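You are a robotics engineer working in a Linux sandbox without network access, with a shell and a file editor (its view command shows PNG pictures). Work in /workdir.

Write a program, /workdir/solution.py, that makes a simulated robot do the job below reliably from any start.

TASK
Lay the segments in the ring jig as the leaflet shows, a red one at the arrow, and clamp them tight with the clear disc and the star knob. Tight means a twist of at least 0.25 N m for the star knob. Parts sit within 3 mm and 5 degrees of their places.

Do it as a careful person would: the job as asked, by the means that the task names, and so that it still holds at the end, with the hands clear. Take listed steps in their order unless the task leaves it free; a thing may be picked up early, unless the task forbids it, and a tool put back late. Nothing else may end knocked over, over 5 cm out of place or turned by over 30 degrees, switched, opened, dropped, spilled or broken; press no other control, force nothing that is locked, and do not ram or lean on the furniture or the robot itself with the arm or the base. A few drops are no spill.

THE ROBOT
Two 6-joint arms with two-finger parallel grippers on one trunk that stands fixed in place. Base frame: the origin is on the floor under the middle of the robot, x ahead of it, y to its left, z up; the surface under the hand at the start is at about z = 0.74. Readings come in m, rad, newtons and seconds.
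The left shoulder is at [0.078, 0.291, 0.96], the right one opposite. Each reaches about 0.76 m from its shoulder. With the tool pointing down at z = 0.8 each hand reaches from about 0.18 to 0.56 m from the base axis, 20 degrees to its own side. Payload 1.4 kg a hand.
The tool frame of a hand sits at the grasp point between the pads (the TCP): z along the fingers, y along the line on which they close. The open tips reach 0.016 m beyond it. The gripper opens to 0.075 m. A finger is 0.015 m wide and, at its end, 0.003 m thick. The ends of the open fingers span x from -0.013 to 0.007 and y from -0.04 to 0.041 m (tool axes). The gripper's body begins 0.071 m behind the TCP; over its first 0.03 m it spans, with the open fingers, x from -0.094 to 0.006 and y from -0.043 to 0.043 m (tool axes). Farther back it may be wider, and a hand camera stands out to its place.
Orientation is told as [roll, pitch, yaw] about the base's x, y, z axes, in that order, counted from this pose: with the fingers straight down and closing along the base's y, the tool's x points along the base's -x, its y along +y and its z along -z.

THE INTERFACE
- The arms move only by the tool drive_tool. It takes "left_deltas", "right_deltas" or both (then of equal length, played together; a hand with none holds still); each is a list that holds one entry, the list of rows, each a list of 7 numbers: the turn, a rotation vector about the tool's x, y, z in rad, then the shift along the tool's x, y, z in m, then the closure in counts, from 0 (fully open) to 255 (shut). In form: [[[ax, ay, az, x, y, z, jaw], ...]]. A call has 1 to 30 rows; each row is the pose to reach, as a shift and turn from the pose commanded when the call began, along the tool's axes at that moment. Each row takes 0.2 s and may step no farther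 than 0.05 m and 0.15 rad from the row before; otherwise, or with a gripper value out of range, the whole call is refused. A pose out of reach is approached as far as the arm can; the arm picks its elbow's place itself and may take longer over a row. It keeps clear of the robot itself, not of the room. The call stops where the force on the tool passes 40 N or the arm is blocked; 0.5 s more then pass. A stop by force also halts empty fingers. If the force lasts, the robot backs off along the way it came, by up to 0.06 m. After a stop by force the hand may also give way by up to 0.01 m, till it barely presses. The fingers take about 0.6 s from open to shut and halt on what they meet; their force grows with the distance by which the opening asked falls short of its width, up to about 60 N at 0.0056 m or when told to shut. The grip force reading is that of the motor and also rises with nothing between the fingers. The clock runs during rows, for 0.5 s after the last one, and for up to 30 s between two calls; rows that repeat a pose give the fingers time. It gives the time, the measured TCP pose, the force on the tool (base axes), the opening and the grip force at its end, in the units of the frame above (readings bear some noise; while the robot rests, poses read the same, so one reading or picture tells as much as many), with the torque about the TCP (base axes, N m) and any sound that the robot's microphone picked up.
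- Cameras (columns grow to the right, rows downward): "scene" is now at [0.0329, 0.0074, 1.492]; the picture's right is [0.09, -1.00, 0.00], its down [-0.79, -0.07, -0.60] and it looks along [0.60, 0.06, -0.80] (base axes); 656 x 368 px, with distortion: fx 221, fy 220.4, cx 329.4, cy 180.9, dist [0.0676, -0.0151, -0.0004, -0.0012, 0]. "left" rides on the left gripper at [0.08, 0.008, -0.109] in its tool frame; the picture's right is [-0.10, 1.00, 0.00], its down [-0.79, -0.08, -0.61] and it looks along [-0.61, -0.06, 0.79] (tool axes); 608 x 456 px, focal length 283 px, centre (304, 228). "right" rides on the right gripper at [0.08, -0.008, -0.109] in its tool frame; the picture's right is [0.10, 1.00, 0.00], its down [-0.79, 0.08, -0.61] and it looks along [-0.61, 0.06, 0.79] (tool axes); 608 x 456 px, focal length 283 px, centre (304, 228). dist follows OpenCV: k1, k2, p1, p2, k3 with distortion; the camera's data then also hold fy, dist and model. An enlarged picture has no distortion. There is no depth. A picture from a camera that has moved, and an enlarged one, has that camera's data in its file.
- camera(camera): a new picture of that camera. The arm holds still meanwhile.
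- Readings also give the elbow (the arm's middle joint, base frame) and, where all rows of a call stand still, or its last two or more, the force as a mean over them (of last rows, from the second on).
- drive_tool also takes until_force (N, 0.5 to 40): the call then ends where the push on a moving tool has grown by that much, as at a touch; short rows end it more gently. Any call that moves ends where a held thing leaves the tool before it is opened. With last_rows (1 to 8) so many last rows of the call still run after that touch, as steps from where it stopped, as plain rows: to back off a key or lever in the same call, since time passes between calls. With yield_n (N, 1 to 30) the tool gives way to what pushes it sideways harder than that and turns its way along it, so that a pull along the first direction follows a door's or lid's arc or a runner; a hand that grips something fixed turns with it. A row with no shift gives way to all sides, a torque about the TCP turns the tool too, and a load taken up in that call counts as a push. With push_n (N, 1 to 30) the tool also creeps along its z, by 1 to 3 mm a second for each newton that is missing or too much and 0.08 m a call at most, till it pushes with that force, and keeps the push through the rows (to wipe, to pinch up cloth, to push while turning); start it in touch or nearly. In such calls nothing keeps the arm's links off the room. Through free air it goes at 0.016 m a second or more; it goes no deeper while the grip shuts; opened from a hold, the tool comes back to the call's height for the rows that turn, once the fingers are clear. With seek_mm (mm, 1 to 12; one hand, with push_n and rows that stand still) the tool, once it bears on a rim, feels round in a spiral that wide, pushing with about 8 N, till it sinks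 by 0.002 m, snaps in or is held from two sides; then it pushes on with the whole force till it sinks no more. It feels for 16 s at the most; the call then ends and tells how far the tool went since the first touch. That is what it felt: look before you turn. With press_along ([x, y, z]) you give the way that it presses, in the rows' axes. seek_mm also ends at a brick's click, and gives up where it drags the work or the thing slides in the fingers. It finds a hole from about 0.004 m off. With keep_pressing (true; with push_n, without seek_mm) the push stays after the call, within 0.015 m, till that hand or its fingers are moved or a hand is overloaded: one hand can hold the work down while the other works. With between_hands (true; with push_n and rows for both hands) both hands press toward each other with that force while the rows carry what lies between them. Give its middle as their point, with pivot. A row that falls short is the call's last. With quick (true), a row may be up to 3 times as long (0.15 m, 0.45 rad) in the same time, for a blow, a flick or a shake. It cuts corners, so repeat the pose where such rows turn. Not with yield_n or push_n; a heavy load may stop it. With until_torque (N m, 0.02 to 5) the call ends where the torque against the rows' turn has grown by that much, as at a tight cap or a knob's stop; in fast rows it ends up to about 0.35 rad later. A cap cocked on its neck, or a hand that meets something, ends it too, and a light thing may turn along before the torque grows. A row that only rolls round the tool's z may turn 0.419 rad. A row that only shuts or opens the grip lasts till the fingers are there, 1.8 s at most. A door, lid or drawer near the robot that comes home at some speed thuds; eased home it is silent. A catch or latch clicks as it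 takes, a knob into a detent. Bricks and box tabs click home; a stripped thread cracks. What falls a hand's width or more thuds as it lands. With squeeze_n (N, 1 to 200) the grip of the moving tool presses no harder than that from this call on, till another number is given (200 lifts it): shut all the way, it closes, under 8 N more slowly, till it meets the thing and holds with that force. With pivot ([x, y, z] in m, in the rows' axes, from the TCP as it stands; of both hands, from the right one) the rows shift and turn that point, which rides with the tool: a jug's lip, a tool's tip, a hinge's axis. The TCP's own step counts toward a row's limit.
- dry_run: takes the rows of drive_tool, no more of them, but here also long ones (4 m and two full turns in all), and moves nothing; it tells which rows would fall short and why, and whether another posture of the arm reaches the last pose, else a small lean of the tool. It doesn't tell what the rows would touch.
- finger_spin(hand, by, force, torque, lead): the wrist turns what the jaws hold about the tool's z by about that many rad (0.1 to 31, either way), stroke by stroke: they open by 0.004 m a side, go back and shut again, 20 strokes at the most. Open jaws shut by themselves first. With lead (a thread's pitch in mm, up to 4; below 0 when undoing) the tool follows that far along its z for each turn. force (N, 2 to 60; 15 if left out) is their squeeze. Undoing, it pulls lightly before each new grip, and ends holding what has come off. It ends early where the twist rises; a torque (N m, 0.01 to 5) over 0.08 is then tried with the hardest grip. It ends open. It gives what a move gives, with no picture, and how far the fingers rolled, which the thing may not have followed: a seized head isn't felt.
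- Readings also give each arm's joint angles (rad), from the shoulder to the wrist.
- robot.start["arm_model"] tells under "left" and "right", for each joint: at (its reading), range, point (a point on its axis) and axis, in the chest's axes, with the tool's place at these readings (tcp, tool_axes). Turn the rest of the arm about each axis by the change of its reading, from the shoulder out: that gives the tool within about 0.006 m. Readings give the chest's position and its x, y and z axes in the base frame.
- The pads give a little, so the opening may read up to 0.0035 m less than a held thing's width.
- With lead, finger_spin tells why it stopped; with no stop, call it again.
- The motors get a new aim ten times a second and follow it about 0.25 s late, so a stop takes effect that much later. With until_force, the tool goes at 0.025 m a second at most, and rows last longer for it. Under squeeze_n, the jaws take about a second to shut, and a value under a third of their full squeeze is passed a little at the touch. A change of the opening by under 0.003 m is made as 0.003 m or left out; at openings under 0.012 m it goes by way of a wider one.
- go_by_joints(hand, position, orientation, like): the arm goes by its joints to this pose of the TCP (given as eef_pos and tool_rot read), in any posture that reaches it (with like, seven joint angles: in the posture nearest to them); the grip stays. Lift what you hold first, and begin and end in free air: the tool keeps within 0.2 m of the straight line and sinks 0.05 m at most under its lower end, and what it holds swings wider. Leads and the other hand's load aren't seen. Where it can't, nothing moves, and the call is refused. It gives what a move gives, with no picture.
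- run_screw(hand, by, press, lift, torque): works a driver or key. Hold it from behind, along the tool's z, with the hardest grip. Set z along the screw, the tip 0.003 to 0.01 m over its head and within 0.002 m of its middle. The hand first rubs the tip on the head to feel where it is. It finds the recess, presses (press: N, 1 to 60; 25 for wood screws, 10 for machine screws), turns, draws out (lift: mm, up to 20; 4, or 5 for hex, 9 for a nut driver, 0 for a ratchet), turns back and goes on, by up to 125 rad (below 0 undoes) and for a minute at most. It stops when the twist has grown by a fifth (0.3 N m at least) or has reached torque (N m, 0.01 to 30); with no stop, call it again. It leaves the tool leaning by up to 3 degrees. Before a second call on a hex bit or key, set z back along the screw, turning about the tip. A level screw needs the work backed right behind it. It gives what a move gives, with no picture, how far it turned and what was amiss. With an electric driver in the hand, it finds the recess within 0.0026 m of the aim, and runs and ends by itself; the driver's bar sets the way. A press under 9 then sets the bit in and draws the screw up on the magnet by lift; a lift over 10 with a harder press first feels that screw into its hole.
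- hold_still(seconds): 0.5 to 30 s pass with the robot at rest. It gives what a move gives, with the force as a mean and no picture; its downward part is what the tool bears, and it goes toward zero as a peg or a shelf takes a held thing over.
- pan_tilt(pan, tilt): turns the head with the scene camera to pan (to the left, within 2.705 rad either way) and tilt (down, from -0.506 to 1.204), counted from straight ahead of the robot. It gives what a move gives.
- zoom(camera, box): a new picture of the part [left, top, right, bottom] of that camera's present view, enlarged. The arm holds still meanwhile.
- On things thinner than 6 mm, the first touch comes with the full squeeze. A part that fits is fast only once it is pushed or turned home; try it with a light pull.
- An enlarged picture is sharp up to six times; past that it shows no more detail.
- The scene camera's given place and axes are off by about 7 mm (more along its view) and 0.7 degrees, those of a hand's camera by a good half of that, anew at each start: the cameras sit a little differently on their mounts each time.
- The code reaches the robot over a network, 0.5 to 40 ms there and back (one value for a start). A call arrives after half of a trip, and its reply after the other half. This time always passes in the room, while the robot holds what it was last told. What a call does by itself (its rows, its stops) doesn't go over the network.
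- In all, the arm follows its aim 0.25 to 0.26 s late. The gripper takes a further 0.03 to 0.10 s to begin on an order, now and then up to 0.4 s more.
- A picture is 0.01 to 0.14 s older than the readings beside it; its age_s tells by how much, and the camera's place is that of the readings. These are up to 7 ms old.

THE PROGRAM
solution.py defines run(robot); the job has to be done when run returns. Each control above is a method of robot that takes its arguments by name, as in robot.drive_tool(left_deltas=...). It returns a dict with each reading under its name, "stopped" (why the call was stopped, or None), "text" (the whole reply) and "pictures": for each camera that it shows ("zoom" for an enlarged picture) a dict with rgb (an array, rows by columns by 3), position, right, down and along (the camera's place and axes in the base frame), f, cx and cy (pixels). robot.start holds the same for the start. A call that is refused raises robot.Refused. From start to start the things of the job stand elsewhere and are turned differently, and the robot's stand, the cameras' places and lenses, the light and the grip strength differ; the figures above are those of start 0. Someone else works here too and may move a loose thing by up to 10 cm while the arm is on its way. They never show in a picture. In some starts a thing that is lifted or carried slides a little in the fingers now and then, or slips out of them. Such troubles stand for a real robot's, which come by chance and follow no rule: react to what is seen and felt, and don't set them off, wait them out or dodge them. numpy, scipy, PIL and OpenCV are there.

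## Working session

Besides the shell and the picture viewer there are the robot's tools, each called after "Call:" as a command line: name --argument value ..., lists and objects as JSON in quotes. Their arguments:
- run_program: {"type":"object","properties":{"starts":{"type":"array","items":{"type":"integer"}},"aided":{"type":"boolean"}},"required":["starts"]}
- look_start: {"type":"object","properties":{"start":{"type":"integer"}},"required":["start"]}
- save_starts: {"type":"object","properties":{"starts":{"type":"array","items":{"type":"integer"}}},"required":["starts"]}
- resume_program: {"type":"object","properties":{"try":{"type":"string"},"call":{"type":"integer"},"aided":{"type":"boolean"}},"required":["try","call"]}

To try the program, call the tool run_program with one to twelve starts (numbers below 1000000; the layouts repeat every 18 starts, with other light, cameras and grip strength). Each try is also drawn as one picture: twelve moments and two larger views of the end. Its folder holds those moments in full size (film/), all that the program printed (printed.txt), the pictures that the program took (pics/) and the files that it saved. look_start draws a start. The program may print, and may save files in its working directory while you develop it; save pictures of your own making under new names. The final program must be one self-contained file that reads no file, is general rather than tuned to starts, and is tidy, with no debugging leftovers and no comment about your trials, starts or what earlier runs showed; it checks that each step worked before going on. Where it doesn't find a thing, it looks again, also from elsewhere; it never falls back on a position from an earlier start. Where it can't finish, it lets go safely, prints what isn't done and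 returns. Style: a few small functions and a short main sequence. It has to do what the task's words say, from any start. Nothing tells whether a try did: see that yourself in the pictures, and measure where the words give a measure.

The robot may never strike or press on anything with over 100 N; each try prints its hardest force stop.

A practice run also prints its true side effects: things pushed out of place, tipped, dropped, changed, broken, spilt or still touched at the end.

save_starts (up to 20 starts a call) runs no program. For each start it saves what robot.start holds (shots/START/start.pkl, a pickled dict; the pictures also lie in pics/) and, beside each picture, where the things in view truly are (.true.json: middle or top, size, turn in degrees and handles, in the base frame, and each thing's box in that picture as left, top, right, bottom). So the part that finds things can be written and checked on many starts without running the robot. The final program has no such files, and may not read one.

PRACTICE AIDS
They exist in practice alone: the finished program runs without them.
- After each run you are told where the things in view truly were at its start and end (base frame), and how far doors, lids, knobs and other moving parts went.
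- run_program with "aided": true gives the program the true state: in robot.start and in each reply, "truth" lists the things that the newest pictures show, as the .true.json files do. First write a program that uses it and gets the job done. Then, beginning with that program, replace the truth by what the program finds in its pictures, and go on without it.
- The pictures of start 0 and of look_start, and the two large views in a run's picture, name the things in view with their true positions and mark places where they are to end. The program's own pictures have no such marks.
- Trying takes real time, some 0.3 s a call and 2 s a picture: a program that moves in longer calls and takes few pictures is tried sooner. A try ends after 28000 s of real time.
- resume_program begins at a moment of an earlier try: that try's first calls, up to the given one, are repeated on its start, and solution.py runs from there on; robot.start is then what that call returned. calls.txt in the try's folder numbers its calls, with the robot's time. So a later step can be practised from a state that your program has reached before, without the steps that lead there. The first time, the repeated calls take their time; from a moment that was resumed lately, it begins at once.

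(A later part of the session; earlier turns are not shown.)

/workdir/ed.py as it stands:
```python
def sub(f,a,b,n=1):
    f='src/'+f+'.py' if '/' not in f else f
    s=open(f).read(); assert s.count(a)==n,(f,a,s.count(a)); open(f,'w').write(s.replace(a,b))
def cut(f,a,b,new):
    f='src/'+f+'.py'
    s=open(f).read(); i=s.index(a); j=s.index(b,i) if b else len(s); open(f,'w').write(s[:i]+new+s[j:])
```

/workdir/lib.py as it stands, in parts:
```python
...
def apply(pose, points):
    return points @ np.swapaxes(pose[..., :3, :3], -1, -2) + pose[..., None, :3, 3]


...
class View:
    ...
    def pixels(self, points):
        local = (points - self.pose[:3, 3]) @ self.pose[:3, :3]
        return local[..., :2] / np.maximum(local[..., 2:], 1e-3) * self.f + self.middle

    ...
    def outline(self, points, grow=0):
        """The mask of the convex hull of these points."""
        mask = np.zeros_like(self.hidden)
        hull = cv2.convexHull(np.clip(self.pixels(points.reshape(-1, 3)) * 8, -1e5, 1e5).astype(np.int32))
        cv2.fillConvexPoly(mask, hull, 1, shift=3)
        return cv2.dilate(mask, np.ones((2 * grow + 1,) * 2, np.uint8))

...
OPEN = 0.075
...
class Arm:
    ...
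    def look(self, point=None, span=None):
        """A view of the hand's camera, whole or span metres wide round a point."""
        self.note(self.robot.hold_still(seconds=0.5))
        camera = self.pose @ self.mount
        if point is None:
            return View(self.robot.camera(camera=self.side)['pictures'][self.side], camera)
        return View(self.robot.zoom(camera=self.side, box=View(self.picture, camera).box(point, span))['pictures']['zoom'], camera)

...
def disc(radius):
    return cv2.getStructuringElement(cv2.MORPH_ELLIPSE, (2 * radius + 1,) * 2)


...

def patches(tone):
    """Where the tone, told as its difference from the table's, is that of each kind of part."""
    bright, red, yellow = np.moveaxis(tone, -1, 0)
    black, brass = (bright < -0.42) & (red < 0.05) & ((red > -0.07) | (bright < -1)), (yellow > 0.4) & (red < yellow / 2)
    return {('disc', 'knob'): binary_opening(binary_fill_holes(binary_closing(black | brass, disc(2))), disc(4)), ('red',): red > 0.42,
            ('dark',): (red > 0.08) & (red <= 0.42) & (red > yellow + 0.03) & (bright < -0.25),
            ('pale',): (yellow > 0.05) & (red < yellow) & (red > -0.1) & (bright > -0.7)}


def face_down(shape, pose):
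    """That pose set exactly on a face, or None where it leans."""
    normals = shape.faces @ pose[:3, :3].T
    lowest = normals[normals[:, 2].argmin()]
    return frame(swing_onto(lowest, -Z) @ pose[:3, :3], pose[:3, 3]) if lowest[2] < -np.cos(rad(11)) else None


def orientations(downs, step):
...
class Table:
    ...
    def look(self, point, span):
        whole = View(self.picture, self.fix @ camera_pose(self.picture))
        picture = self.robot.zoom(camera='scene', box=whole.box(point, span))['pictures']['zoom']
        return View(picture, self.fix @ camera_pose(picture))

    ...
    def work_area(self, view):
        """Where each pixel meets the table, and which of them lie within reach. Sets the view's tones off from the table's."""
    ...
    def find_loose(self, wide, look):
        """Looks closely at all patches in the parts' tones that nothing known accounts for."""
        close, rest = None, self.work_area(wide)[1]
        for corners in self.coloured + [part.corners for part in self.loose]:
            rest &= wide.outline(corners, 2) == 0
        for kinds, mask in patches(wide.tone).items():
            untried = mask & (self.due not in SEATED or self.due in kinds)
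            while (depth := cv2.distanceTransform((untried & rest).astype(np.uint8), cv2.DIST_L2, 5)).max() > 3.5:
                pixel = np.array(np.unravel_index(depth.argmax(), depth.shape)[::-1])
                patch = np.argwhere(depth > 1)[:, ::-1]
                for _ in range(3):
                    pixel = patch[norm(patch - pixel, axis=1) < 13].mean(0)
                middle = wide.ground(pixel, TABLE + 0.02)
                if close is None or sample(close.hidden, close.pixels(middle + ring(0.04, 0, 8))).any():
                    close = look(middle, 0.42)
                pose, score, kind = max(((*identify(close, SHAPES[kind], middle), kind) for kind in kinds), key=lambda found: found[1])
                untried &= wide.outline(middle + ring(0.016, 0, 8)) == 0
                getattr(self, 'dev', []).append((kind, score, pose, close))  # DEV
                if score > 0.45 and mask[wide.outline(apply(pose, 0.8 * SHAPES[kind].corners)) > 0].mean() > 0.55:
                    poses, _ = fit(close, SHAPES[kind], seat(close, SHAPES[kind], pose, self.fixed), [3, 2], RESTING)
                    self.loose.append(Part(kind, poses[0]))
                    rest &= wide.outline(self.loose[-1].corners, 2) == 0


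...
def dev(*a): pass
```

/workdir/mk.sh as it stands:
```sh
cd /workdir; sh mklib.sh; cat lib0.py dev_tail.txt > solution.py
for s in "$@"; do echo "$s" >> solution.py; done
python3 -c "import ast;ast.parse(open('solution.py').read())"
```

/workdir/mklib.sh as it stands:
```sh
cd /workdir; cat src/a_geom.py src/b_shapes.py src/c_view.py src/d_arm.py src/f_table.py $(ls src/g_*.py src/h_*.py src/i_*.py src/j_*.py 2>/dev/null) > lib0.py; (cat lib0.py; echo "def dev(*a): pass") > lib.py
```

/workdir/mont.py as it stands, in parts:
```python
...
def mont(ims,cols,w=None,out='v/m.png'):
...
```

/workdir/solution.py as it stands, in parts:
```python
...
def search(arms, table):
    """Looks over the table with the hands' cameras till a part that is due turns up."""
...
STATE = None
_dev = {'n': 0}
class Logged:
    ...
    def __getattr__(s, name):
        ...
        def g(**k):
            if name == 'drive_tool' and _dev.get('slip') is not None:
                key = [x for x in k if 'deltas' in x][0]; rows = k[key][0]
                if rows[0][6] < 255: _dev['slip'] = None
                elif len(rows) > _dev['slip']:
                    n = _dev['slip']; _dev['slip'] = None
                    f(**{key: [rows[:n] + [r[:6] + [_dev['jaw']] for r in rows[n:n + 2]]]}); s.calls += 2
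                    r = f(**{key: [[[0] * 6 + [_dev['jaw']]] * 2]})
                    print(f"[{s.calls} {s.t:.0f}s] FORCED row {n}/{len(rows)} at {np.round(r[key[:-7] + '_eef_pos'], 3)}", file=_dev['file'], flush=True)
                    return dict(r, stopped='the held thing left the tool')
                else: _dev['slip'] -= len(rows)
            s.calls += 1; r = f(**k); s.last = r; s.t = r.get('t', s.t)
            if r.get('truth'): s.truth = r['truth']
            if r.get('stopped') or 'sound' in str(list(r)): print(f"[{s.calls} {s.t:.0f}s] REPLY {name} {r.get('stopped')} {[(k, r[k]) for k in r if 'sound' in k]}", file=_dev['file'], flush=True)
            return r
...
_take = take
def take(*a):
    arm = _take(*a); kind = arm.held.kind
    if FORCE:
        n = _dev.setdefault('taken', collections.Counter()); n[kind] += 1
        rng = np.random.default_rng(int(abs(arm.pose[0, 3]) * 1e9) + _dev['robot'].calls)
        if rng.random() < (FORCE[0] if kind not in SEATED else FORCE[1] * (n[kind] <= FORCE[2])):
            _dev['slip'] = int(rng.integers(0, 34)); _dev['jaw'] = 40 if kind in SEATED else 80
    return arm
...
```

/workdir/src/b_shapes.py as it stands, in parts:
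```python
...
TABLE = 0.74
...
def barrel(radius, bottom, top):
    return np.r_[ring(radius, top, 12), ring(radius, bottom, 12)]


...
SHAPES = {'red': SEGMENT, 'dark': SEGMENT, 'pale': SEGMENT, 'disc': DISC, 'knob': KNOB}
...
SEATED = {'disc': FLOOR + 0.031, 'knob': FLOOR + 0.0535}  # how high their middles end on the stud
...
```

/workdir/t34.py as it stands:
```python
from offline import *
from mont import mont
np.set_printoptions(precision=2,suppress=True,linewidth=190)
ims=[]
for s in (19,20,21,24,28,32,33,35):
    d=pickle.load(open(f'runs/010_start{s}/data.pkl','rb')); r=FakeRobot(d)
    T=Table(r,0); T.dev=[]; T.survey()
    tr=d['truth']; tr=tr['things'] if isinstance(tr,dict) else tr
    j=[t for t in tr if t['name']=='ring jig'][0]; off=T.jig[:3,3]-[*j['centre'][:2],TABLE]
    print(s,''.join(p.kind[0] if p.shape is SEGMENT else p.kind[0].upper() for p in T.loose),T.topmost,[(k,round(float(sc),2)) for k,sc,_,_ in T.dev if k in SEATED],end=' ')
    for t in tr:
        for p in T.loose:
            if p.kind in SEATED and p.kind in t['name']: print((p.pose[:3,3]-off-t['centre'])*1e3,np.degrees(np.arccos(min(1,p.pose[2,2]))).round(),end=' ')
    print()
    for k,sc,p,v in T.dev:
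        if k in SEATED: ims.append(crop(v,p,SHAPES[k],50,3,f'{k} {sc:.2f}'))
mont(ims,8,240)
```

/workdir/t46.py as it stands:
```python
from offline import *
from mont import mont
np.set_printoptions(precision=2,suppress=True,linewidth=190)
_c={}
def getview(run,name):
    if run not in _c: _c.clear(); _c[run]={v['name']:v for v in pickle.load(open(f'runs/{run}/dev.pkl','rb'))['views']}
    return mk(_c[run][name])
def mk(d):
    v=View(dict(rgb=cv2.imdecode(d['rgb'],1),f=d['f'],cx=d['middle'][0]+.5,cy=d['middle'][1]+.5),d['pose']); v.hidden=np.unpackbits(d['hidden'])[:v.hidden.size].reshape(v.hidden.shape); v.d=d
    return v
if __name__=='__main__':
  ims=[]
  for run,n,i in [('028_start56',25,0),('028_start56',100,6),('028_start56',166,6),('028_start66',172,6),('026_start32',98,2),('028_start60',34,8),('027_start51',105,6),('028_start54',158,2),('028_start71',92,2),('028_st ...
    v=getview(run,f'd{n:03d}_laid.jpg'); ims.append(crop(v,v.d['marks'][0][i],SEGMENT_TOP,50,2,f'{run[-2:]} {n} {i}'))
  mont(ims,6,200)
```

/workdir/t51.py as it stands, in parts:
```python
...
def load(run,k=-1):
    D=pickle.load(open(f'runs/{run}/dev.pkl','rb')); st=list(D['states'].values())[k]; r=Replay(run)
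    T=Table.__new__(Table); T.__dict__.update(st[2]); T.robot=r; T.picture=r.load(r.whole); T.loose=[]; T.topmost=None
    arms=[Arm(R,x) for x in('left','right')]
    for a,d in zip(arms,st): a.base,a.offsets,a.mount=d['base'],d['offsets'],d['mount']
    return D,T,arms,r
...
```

View /workdir/v/m.png

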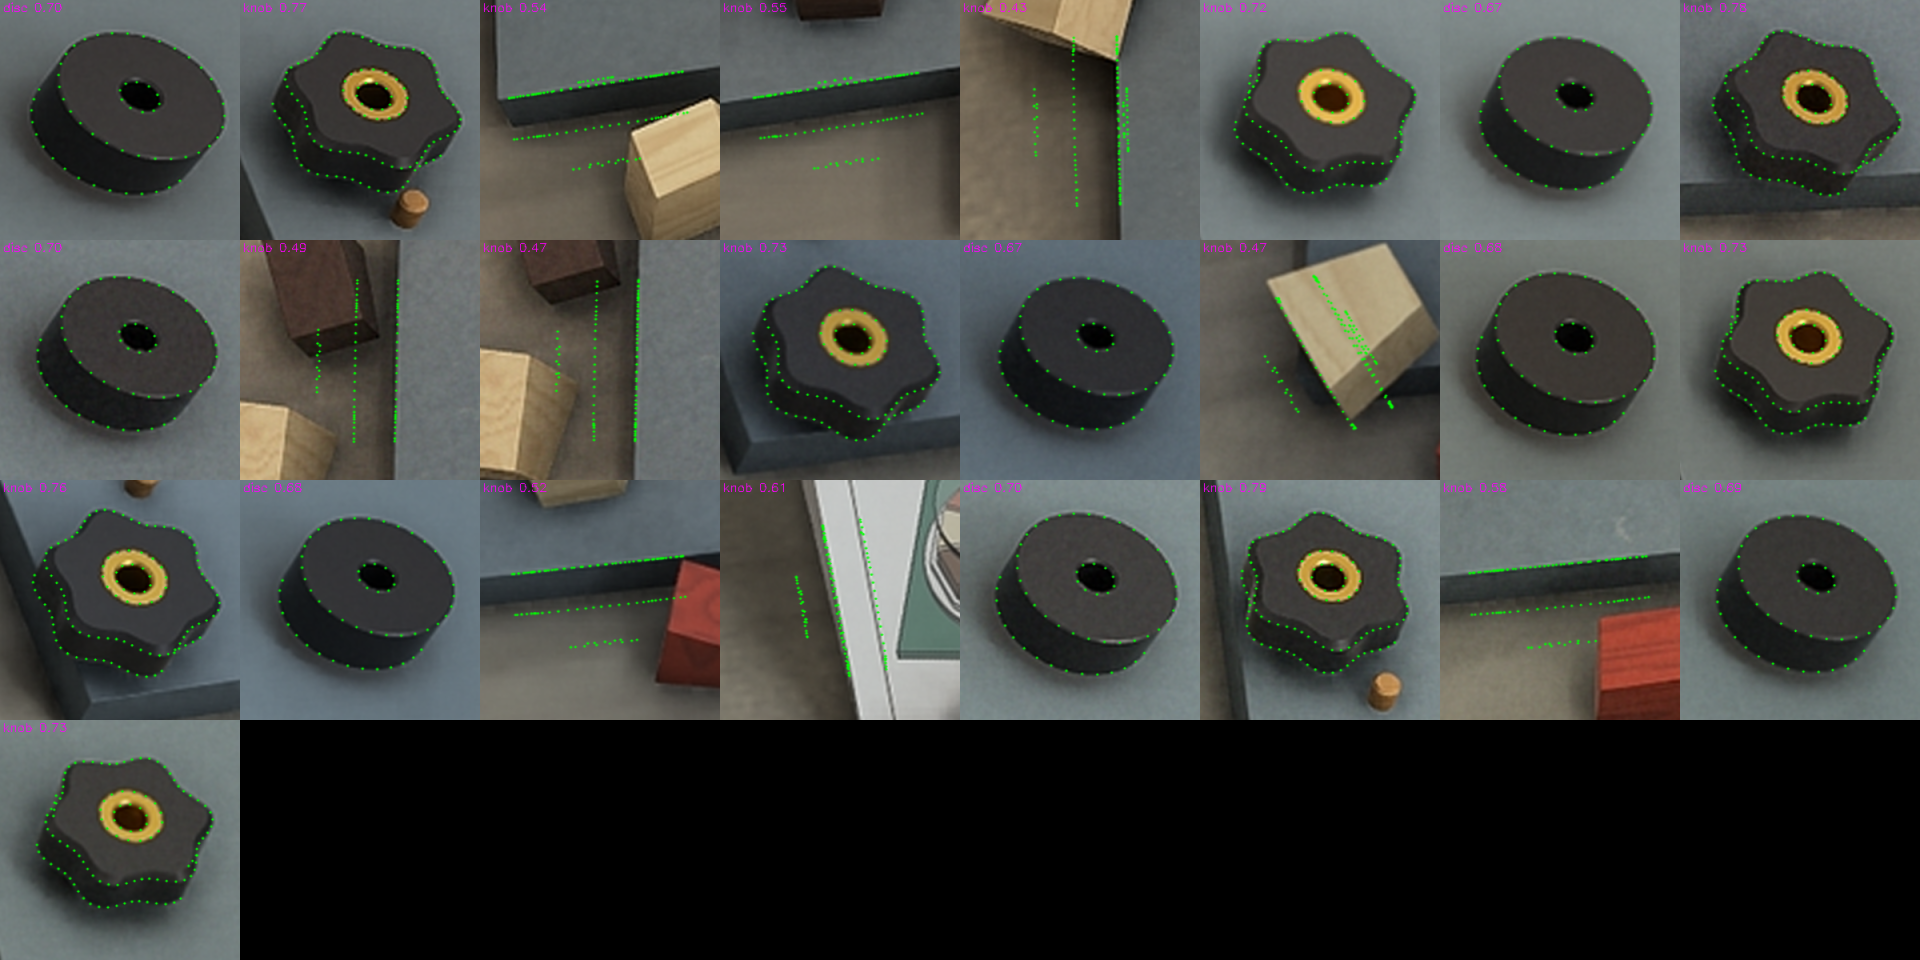

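```bash
cd /workdir && cat > t55.py <<'E'
from t51 import *
from scipy.ndimage import binary_dilation
ims=[]
for s,xy in ((57,(.37,-.39)),(65,(.43,-.15)),(66,(.43,-.42)),(61,(.43,-.22)),(71,(.468,-.358)),(68,(.421,-.393))):
    D,T,arms,r=load(f'028_start{s}'); r.since=[p['n'] for p in r.all if p['kind']=='zoom' and p['f']<700][-1]
    w=T.look(np.array([0.46, T.jig[1, 3], TABLE]), 1.25); T.work_area(w)
    b,red,y=np.moveaxis(w.tone,-1,0)
    black=(b < -0.42) & (red < 0.05) & ((red > -0.07) | (b < -1)); brass=(y > 0.4) & (red < y / 2)
    u=w.pixels(np.array([*xy,.76])).astype(int); sl=np.s_[u[1]-30:u[1]+30,u[0]-30:u[0]+30]
    print(s,brass.sum(),brass[sl].sum(),y[sl].max())
    ims+=[cv2.resize(w.rgb[sl][...,::-1],(240,240),interpolation=0),cv2.resize((np.dstack([black,brass,brass])*255).astype(np.uint8)[sl],(240,240),interpolation=0)]
mont(ims,6,200)
E
python3 t55.py
```

```text
57 0 0 0.015641928
65 43 43 0.692065
66 22 22 0.6728847
61 38 36 0.7911873
71 0 0 0.40569615
68 19 19 0.63884664
```

View /workdir/v/m.png

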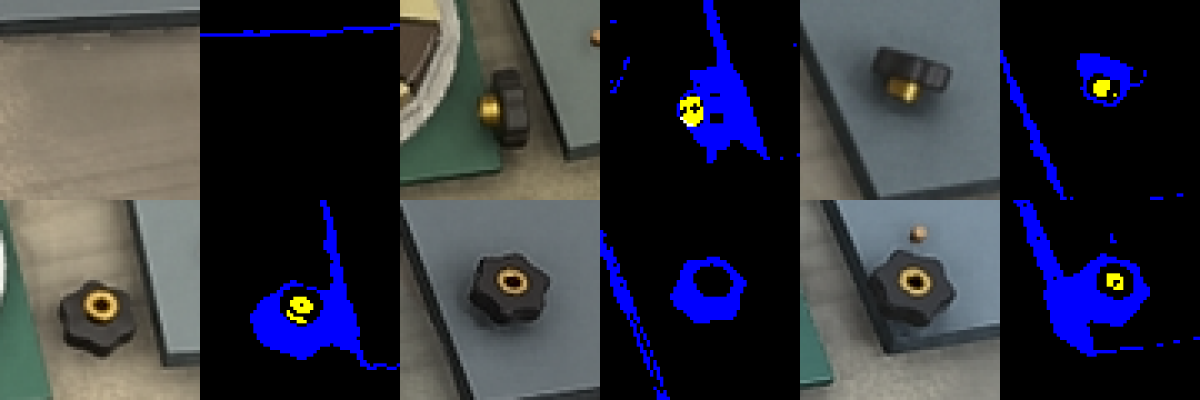

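```bash
cd /workdir && cat > t56.py <<'E'
from t51 import *
D,T,arms,r=load(f'028_start57')
W=[p for p in r.all if p['kind']=='zoom' and p['f']<700]
print([p['n'] for p in W[-14:]])
mont([cv2.imread(W[i]['file']) for i in (-13,-12,-11,-1)],2,656)
E
python3 t56.py; tail -n +372 runs/028_start57/dev.txt | grep -v topmost | cut -c1-100 | head -30
```

```text
[412, 447, 479, 500, 534, 557, 607, 629, 668, 688, 740, 761, 786, 901]
[725 1038s] FORCED row 0/3 at [ 0.479 -0.189  0.831]
[725 1038s] TROUBLE  the right arm stopped: the part slipped out of its fingers 
[728 1047s] state
[730 1047s] survey  filled [0, 1, 2, 3, 4, 5, 6, 7, 8, 9, 10, 11] loose  
[734 1054s] search l  d171_search.jpg
[739 1064s] search l  d172_search.jpg
[770 1099s] search r  d173_search.jpg
[799 1133s] search r  d174_search.jpg
[838 1173s] search r kkkk d175_search.jpg
[841 1179s] TROUBLE  no knob part can be taken 
[841 1179s] state
[843 1179s] survey  filled [0, 1, 2, 3, 4, 5, 6, 7, 8, 9, 10, 11] loose  
[847 1185s] search l  d177_search.jpg
[854 1197s] search l  d178_search.jpg
[885 1233s] search r  d179_search.jpg
[910 1263s] search r  d180_search.jpg
[955 1306s] search r kkkkk d181_search.jpg
[958 1313s] move l knob at [ 0.453 -0.069  0.76 ] c8.8 w40/58 tilt0 
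[962 1319s] take l 0.24 off [ 5.4 -1.5  3.3] 7.4deg d182_take.jpg
[962 1319s] TROUBLE  the part is not where it was 
[965 1324s] state
[967 1324s] survey  filled [0, 1, 2, 3, 4, 5, 6, 7, 8, 9, 10, 11] loose  
[971 1331s] search l  d184_search.jpg
[976 1341s] search l  d185_search.jpg
[1007 1375s] search r  d186_search.jpg
[1038 1410s] search r  d187_search.jpg
[1087 1456s] search r kkkkkkk d188_search.jpg
[1090 1462s] move l knob at [ 0.412 -0.062  0.773] c13.9 w40/50 tilt0 
[1094 1467s] take l 0.19 off [-5.8 -4.3  4.1] 2.0deg d189_take.jpg
[1094 1467s] TROUBLE  the part is not where it was 
```

View /workdir/v/m.png

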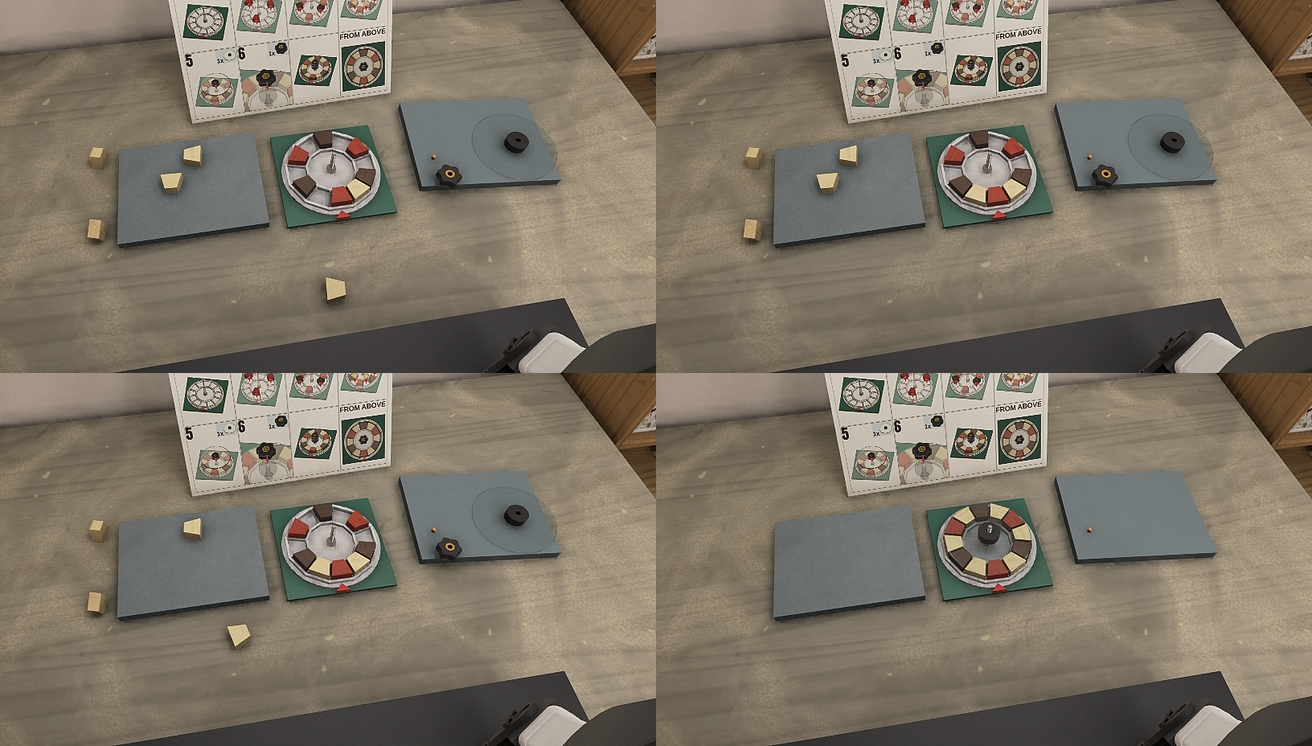

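```bash
cd /workdir && ls runs/028_start57 | grep -v "^d[0-9]"; ls runs/028_start57/film; python3 - <<'E'
import pickle
K=pickle.load(open('knobs.pkl','rb'))
print([(k[0],k[1]['name']) for k in K])
D=pickle.load(open('runs/028_start57/dev.pkl','rb'))
last=None
for v in D['views'][-70:]:
    t=v['truth']; t=t['things'] if isinstance(t,dict) else t
    k=[x['centre'] for x in t if 'knob' in x['name']]
    if k!=last: print(v['name'],k)
    last=k
E
```

```text
calls.txt
dev.pkl
dev.txt
film
film.png
pics
printed.txt
solution.py
00_0s.png
01_42s.png
02_93s.png
03_156s.png
04_248s.png
05_386s.png
06_603s.png
07_745s.png
08_923s.png
09_1138s.png
10_1408s.png
11_1704s.png
[(61, 'd225_take.jpg'), (61, 'd221_take.jpg'), (61, 'd217_take.jpg'), (57, 'd210_take.jpg'), (57, 'd208_take.jpg'), (57, 'd206_take.jpg'), (65, 'd174_take.jpg'), (65, 'd171_take.jpg'), (65, 'd164_take.jpg'), (66, 'd190_take.jpg')]
d141_take.jpg [[0.424, -0.393, 0.769]]
d165_hold.jpg [[0.424, -0.392, 0.808]]
d166_hold.jpg [[0.48, -0.189, 0.846]]
d168_hold.jpg [[0.48, -0.191, 0.828]]
d170_topmost.jpg [[0.18, -0.486, 1.07]]
d173_search.jpg [[0.417, -0.34, 1.019]]
d174_search.jpg [[0.377, -0.502, 1.016]]
d175_search.jpg [[0.213, -0.224, 0.991]]
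d176_topmost.jpg [[0.178, -0.484, 1.07]]
d178_search.jpg [[0.179, -0.484, 1.07]]
d179_search.jpg [[0.418, -0.34, 1.017]]
d180_search.jpg [[0.378, -0.501, 1.016]]
d181_search.jpg [[0.213, -0.225, 0.989]]
d182_take.jpg [[0.179, -0.484, 1.069]]
d186_search.jpg [[0.418, -0.34, 1.017]]
d187_search.jpg [[0.378, -0.5, 1.016]]
d188_search.jpg [[0.212, -0.225, 0.988]]
d189_take.jpg [[0.18, -0.484, 1.07]]
d193_search.jpg [[0.418, -0.341, 1.019]]
d194_search.jpg [[0.378, -0.502, 1.018]]
d195_search.jpg [[0.213, -0.226, 0.988]]
d196_take.jpg [[0.358, -0.391, 0.761]]
```

```bash
cd /workdir && python3 - <<'E'
from ed import *
cut('f_table','def patches','def face_down','''def patches(tone):
    """Where the tone, told as its difference from the table's, is that of each kind of part."""
    bright, red, yellow = np.moveaxis(tone, -1, 0)
    black, brass = (bright < -0.42) & (red < 0.05) & ((red > -0.07) | (bright < -1)), (yellow > 0.4) & (red < yellow / 2)
    solid = binary_fill_holes(binary_closing(black | brass, disc(3)))
    return {('disc', 'knob'): binary_opening(solid, disc(6)), ('knob',): solid & (cv2.dilate(brass.astype(np.uint8), disc(16)) > 0),
            ('red',): red > 0.42, ('dark',): (red > 0.08) & (red <= 0.42) & (red > yellow + 0.03) & (bright < -0.25),
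            ('pale',): (yellow > 0.05) & (red < yellow) & (red > -0.1) & (bright > -0.7)}


def shows_brass(view, knob):
    _, red, yellow = view.tone[view.outline(apply(knob, barrel(0.008, -0.0115, 0.0115))) > 0].T
    return ((yellow > 0.5) & (red < yellow / 2)).sum() > 0.05 * len(red)


''')
sub('f_table',"if score > 0.45 and mask[wide.outline(apply(pose, 0.8 * SHAPES[kind].corners)) > 0].mean() > 0.55:",
"""covered = mask[wide.outline(apply(pose, 0.8 * SHAPES[kind].corners)) > 0]
                if covered.sum() > 0.55 * len(covered) and (score > 0.4 and shows_brass(close, pose) if kind == 'knob' else score > 0.45):""")
s=open('dev_tail.txt').read()
s=s.replace("                    return dict(r, stopped='the held thing left the tool')","                    _dev['arm'].opening = OPEN * (1 - _dev['jaw'] / 255)\n                    return dict(r, stopped='the held thing left the tool')").replace("    arm = _take(*a); kind = arm.held.kind","    arm = _dev['arm'] = _take(*a); kind = arm.held.kind")
open('dev_tail.txt','w').write(s)
s=open('t34.py').read().replace("[(k,round(float(sc),2)) for k,sc,_,_ in T.dev if k in SEATED]","[(k,round(float(sc),2),k=='knob' and brassy(v,p)) for k,sc,p,v in T.dev if k in SEATED]").replace("ims=[]","""def brassy(view,knob):
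    _, red, yellow = view.tone[view.outline(apply(knob, barrel(0.008, -0.0115, 0.0115))) > 0].T
    return round(float(((yellow > 0.5) & (red < yellow / 2)).mean()),2)
ims=[]""",1)
open('t34.py','w').write(s)
E
sh mk.sh; (python3 t34.py > o1.txt &  python3 t51.py 028_start{61,65,66,69,71,68,60} > o2.txt; wait); cat o1.txt o2.txt
```

```text
19 DKrrrdddpppppp None [('disc', 0.7, False), ('knob', 0.77, 0.27)] [ 3.61 -0.44  0.01] 0.0 [ 2.57 -0.27  0.5 ] 0.0 
20 KDrrrdddpppppp None [('knob', 0.72, 0.37), ('disc', 0.67, False)] [-1.38 -0.41  0.01] 0.0 [-0.37 -0.55  0.5 ] 0.0 
21 KDrrrdddpppppp None [('knob', 0.78, 0.31), ('disc', 0.7, False)] [ 0.57 -0.55  0.01] 0.0 [ 0.97 -0.72  0.5 ] 0.0 
24 KDrrrdddpppppp None [('knob', 0.73, 0.34), ('disc', 0.67, False)] [ 1.83 -0.24  0.  ] 0.0 [ 1.44 -0.97  0.5 ] 0.0 
28 DKrrrdddpppppp None [('disc', 0.68, False), ('knob', 0.73, 0.36)] [ 0.4  -0.65  0.01] 0.0 [ 1.01 -0.63  0.5 ] 0.0 
32 KDrrrdddpppppp None [('knob', 0.75, 0.31), ('disc', 0.68, False)] [ 3.49 -0.    0.01] 0.0 [ 1.73 -0.81  0.5 ] 0.0 
33 DKrrrdddpppppp None [('disc', 0.7, False), ('knob', 0.79, 0.36)] [ 3.36 -0.88  0.01] 0.0 [ 2.53 -0.39  0.49] 0.0 
35 DKrrrdddpppppp None [('disc', 0.69, False), ('knob', 0.73, 0.34)] [ 3.4  -0.76  0.01] 0.0 [ 2.42 -0.9   0.5 ] 0.0 
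028_start61 12 disc 4s [('knob', [0.426, -0.218, 0.752], 179)] [('knob', 0.65)]
    knob right 18.6 0.041 0.059 lean 37.0 rel 142.0
028_start65 10 disc 7s [('knob', [0.424, -0.149, 0.762], 89)] [('knob', 0.46), ('knob', 0.39)]
    knob right 6.6 0.041 0.059 lean 29.0 rel 60.0
028_start66 12 disc 4s [('knob', [0.438, -0.418, 0.777], 58)] [('knob', 0.45)]
    knob right 5.9 0.041 0.059 lean 13.0 rel 53.0
028_start69 12 disc 4s [('knob', [0.599, -0.271, 0.755], 172)] [('knob', 0.6)]
    knob right 23.5 0.041 0.051000000000000004 lean 30.0 rel 142.0
028_start71 11 None 6s [('disc', [0.433, -0.246, 0.778], 16), ('knob', [0.468, -0.358, 0.769], 0)] [('disc', 0.68), ('knob', 0.77)]
    disc right 1.3 0.041 0.059 lean 16.0 rel 0.0
028_start68 2 None 10s [('knob', [0.421, -0.393, 0.769], 0), ('disc', [0.503, -0.549, 0.769], 0), ('red', [0.367, 0.045, 0.75], 0)] [('knob', 0.76), ('disc', 0.7)]
    red right 6.8 0.037 0.05499999999999999 lean 8.0 rel 8.0
028_start60 1 None 15s [('knob', [0.408, -0.35, 0.769], 0), ('disc', [0.52, -0.503, 0.769], 0), ('red', [0.425, -0.253, 0.778], 10), ('red', [0.188, 0.139, 0.77], 31)] [('knob', 0.72), ('disc', 0.67)]
    red right 0.8 0.03 0.048 lean 4.0 rel 8.0
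```

```bash
cd /workdir && cat > state.py <<'E'
import pickle,sys,zlib,base64,re
out={}
for run,n in zip(sys.argv[1::2],sys.argv[2::2]):
    st=pickle.load(open(f'runs/{run}/dev.pkl','rb'))['states']; n=int(n)
    t=int(re.search(rf'\[{n} (\d+)s\] state',open(f'runs/{run}/dev.txt').read()).group(1))
    out[t]=(n,st[n])
print('STATE =',base64.b64encode(zlib.compress(pickle.dumps(out))))
E
python3 - <<'E'
s=open('dev_tail.txt').read()
s=s.replace("    robot.calls, state = pickle.loads(zlib.decompress(base64.b64decode(STATE)))","    states = pickle.loads(zlib.decompress(base64.b64decode(STATE)))\n    robot.calls, state = states[min(states, key=lambda t: abs(t - robot.start['t']))]")
open('dev_tail.txt','w').write(s)
E
for s in 71 68 60; do echo == $s; grep "FORCED\| state\| survey" runs/028_start$s/dev.txt | grep -A2 FORCED | cut -c1-100 | tail -7; done; sed -n 729,733p runs/028_start61/calls.txt | cut -c1-150
sh mk.sh STEPS=14; python3 state.py 028_start61 731 028_start66 796 028_start65 756 028_start69 842 >> solution.py
```

```text
== 71
[586 823s] FORCED row 3/14 at [ 0.421 -0.112  0.814]
[589 831s] state
[591 831s] survey  filled [0, 1, 2, 3, 4, 6, 8, 9, 10, 11] loose DKpp 
--
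[705 990s] FORCED row 29/30 at [ 0.476 -0.187  0.87 ]
[708 1004s] state
[711 1004s] survey  filled [0, 1, 3, 5, 6, 7, 8, 9, 10, 11] loose KD 
== 68
[163 209s] FORCED row 4/5 at [0.337 0.004 0.8  ]
[166 216s] state
[169 216s] survey  filled [0, 4] loose KDdddppppppr 
== 60
[110 122s] FORCED row 0/7 at [ 0.427 -0.26   0.804]
[113 129s] state
[115 129s] survey  filled [8] loose KDrrdddpppppp 
--
[154 176s] FORCED row 12/17 at [0.279 0.08  0.898]
[157 185s] state
[160 185s] survey  filled [0, 8] loose KDdddppppppr 
729 983.8 s drive_tool
730 988.9 s drive_tool
731 989.6 s go_by_joints
732 989.6 s zoom
733 989.8 s zoom
```

Call:
resume_program --try "028_start61" --call 731 --aided true

```text
start 61: the program ran to its end; ended at 1472 s after 360 calls; force stops 0; side effects: none; picture: runs/030_start61/film.png
truly, at the start (base frame, m): ring jig middle [0.48, -0.09, 0.775], turned -90.0 degrees; red wood segment middle [0.49, 0.138, 0.768], turned -96.0 degrees; pale wood segment middle [0.424, 0.266, 0.768], turned -86.0 degrees; dark wood segment middle [0.556, 0.202, 0.768], turned -90.0 degrees; pale wood segment middle [0.424, 0.074, 0.768], turned -83.0 degrees; red wood segment middle [0.424, 0.202, 0.768], turned -93.0 degrees; pale wood segment middle [0.556, 0.138, 0.768], turned -96.0 degrees; dark wood segment middle [0.49, 0.266, 0.768], turned -86.0 degrees; pale wood segment middle [0.49, 0.074, 0.768], turned -90.0 degrees; red wood segment middle [0.57, 0.06, 0.768], turned 83.0 degrees; pale wood segment middle [0.49, 0.202, 0.768], turned -93.0 degrees; dark wood segment middle [0.424, 0.138, 0.768], turned -96.0 degrees; pale wood segment middle [0.556, 0.266, 0.768], turned -86.0 degrees; press disc middle [0.432, -0.445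, 0.769], turned -122.0 degrees; star knob middle [0.401, -0.292, 0.769], turned -117.0 degrees; segment board middle [0.49, 0.17, 0.749], turned -90.0 degrees
truly, at the end (base frame, m): ring jig middle [0.48, -0.09, 0.775], turned -90.0 degrees; red wood segment middle [0.511, -0.035, 0.766], turned -30.0 degrees; pale wood segment middle [0.425, -0.059, 0.766], turned 60.0 degrees; dark wood segment middle [0.543, -0.09, 0.766], turned -90.0 degrees; pale wood segment middle [0.48, -0.153, 0.766], turned -180.0 degrees; red wood segment middle [0.417, -0.09, 0.766], turned 91.0 degrees; pale wood segment middle [0.425, -0.122, 0.766], turned 119.0 degrees; dark wood segment middle [0.448, -0.036, 0.766], turned 30.0 degrees; pale wood segment middle [0.48, -0.027, 0.766], turned 0.0 degrees; red wood segment middle [0.511, -0.145, 0.766], turned -151.0 degrees; pale wood segment middle [0.535, -0.121, 0.766], turned 60.0 degrees; dark wood segment middle [0.449, -0.145, 0.766], turned 149.0 degrees; pale wood segment middle [0.535, -0.058, 0.766], turned -60.0 degrees; press disc middle [0.48, -0.089, 0.787], turned 109.0 degrees; star knob middle [0.48, -0.09, 0.809], turned 24.0 degrees; segment board middle [0.49, 0.17, 0.749], turned -90.0 degrees
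Trying again: the part is not where it was
Done: the ring is laid and clamped.
```

Call:
resume_program --try "028_start66" --call 796 --aided true

```text
start 66: the program ran to its end; ended at 1228 s after 128 calls; force stops 0; side effects: none; picture: runs/031_start66/film.png
truly, at the start (base frame, m): ring jig middle [0.512, -0.231, 0.775], turned 0.0 degrees; red wood segment middle [0.505, 0.025, 0.768], turned -100.0 degrees; pale wood segment middle [0.504, 0.215, 0.754], turned 137.0 degrees; dark wood segment middle [0.633, 0.056, 0.754], turned 66.0 degrees; pale wood segment middle [0.348, -0.056, 0.75], turned -141.0 degrees; red wood segment middle [0.361, 0.108, 0.75], turned -156.0 degrees; pale wood segment middle [0.6, 0.013, 0.768], turned -164.0 degrees; dark wood segment middle [0.54, 0.154, 0.768], turned -68.0 degrees; pale wood segment middle [0.49, -0.052, 0.768], turned -29.0 degrees; red wood segment middle [0.593, -0.063, 0.768], turned -53.0 degrees; pale wood segment middle [0.545, 0.091, 0.768], turned 161.0 degrees; dark wood segment middle [0.439, 0.03, 0.768], turned -100.0 degrees; pale wood segment middle [0.607, 0.15, 0.768], turned -33.0 degrees; press disc middle [0.48, -0.556, 0.769], turned -20.0 degrees; star knob middle [0.455, -0.42, 0.769], turned -89.0 degrees; segment board middle [0.508, 0.057, 0.749], turned -94.0 degrees
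truly, at the end (base frame, m): ring jig middle [0.507, -0.232, 0.775], turned -2.0 degrees; red wood segment middle [0.505, -0.295, 0.766], turned 178.0 degrees; pale wood segment middle [0.57, -0.234, 0.766], turned 88.0 degrees; dark wood segment middle [0.561, -0.265, 0.766], turned 58.0 degrees; pale wood segment middle [0.474, -0.286, 0.766], turned 148.0 degrees; red wood segment middle [0.563, -0.202, 0.766], turned -62.0 degrees; pale wood segment middle [0.537, -0.287, 0.766], turned -151.0 degrees; dark wood segment middle [0.509, -0.169, 0.766], turned -2.0 degrees; pale wood segment middle [0.444, -0.231, 0.766], turned 88.0 degrees; red wood segment middle [0.453, -0.198, 0.766], turned -121.0 degrees; pale wood segment middle [0.477, -0.176, 0.766], turned 29.0 degrees; dark wood segment middle [0.451, -0.262, 0.766], turned 118.0 degrees; pale wood segment middle [0.54, -0.178, 0.766], turned -31.0 degrees; press disc middle [0.506, -0.231, 0.787], turned 9.0 degrees; star knob middle [0.454, -0.419, 0.777], turned -109.0 degrees
Trying again: the part is not where it was
Trying again: the part is not where it was
Trying again: the part is not where it was
Trying again: the part is not where it was
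Trying again: the part is not where it was
Trying again: the part is not where it was
Trying again: the part is not where it was
Trying again: the part is not where it was
Trying again: the part is not where it was
Trying again: the part is not where it was
Trying again: the part is not where it was
Trying again: the part is not where it was
Not done: the knob is not on the stud.
```

Call:
resume_program --try "028_start65" --call 756 --aided true

```text
start 65: the program ran to its end; ended at 1561 s after 377 calls; force stops 0; side effects: none; picture: runs/032_start65/film.png
truly, at the start (base frame, m): ring jig middle [0.48, -0.04, 0.775], turned -90.0 degrees; red wood segment middle [0.498, 0.195, 0.768], turned -98.0 degrees; pale wood segment middle [0.423, 0.341, 0.768], turned -165.0 degrees; dark wood segment middle [0.566, 0.256, 0.768], turned -92.0 degrees; pale wood segment middle [0.363, 0.103, 0.75], turned 6.0 degrees; red wood segment middle [0.434, 0.261, 0.768], turned -95.0 degrees; pale wood segment middle [0.583, 0.196, 0.768], turned -86.0 degrees; dark wood segment middle [0.505, 0.385, 0.755], turned 5.0 degrees; pale wood segment middle [0.495, 0.131, 0.768], turned -92.0 degrees; red wood segment middle [0.547, 0.103, 0.768], turned -14.0 degrees; pale wood segment middle [0.514, 0.251, 0.768], turned 167.0 degrees; dark wood segment middle [0.432, 0.197, 0.768], turned -98.0 degrees; pale wood segment middle [0.569, 0.32, 0.768], turned -88.0 degrees; press disc middle [0.498, -0.336, 0.769], turned -85.0 degrees; star knob middle [0.421, -0.189, 0.769], turned -112.0 degrees; segment board middle [0.499, 0.227, 0.749], turned -92.0 degrees
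truly, at the end (base frame, m): ring jig middle [0.48, -0.04, 0.775], turned -90.0 degrees; red wood segment middle [0.512, -0.095, 0.766], turned -150.0 degrees; pale wood segment middle [0.425, -0.072, 0.766], turned 120.0 degrees; dark wood segment middle [0.449, -0.095, 0.766], turned 150.0 degrees; pale wood segment middle [0.425, -0.009, 0.766], turned 60.0 degrees; red wood segment middle [0.417, -0.04, 0.766], turned 90.0 degrees; pale wood segment middle [0.535, -0.009, 0.766], turned -60.0 degrees; dark wood segment middle [0.543, -0.041, 0.766], turned -90.0 degrees; pale wood segment middle [0.48, 0.023, 0.766], turned 0.0 degrees; red wood segment middle [0.511, 0.014, 0.766], turned -30.0 degrees; pale wood segment middle [0.48, -0.104, 0.766], turned 180.0 degrees; dark wood segment middle [0.448, 0.014, 0.766], turned 30.0 degrees; pale wood segment middle [0.534, -0.072, 0.766], turned -120.0 degrees; press disc middle [0.48, -0.041, 0.787], turned -32.0 degrees; star knob middle [0.48, -0.04, 0.809], turned -120.0 degrees; segment board middle [0.499, 0.227, 0.749], turned -92.0 degrees
Trying again: the part is not where it was
Trying again: the part is not where it was
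Trying again: the left arm stopped: the part slipped out of its fingers
Done: the ring is laid and clamped.
```

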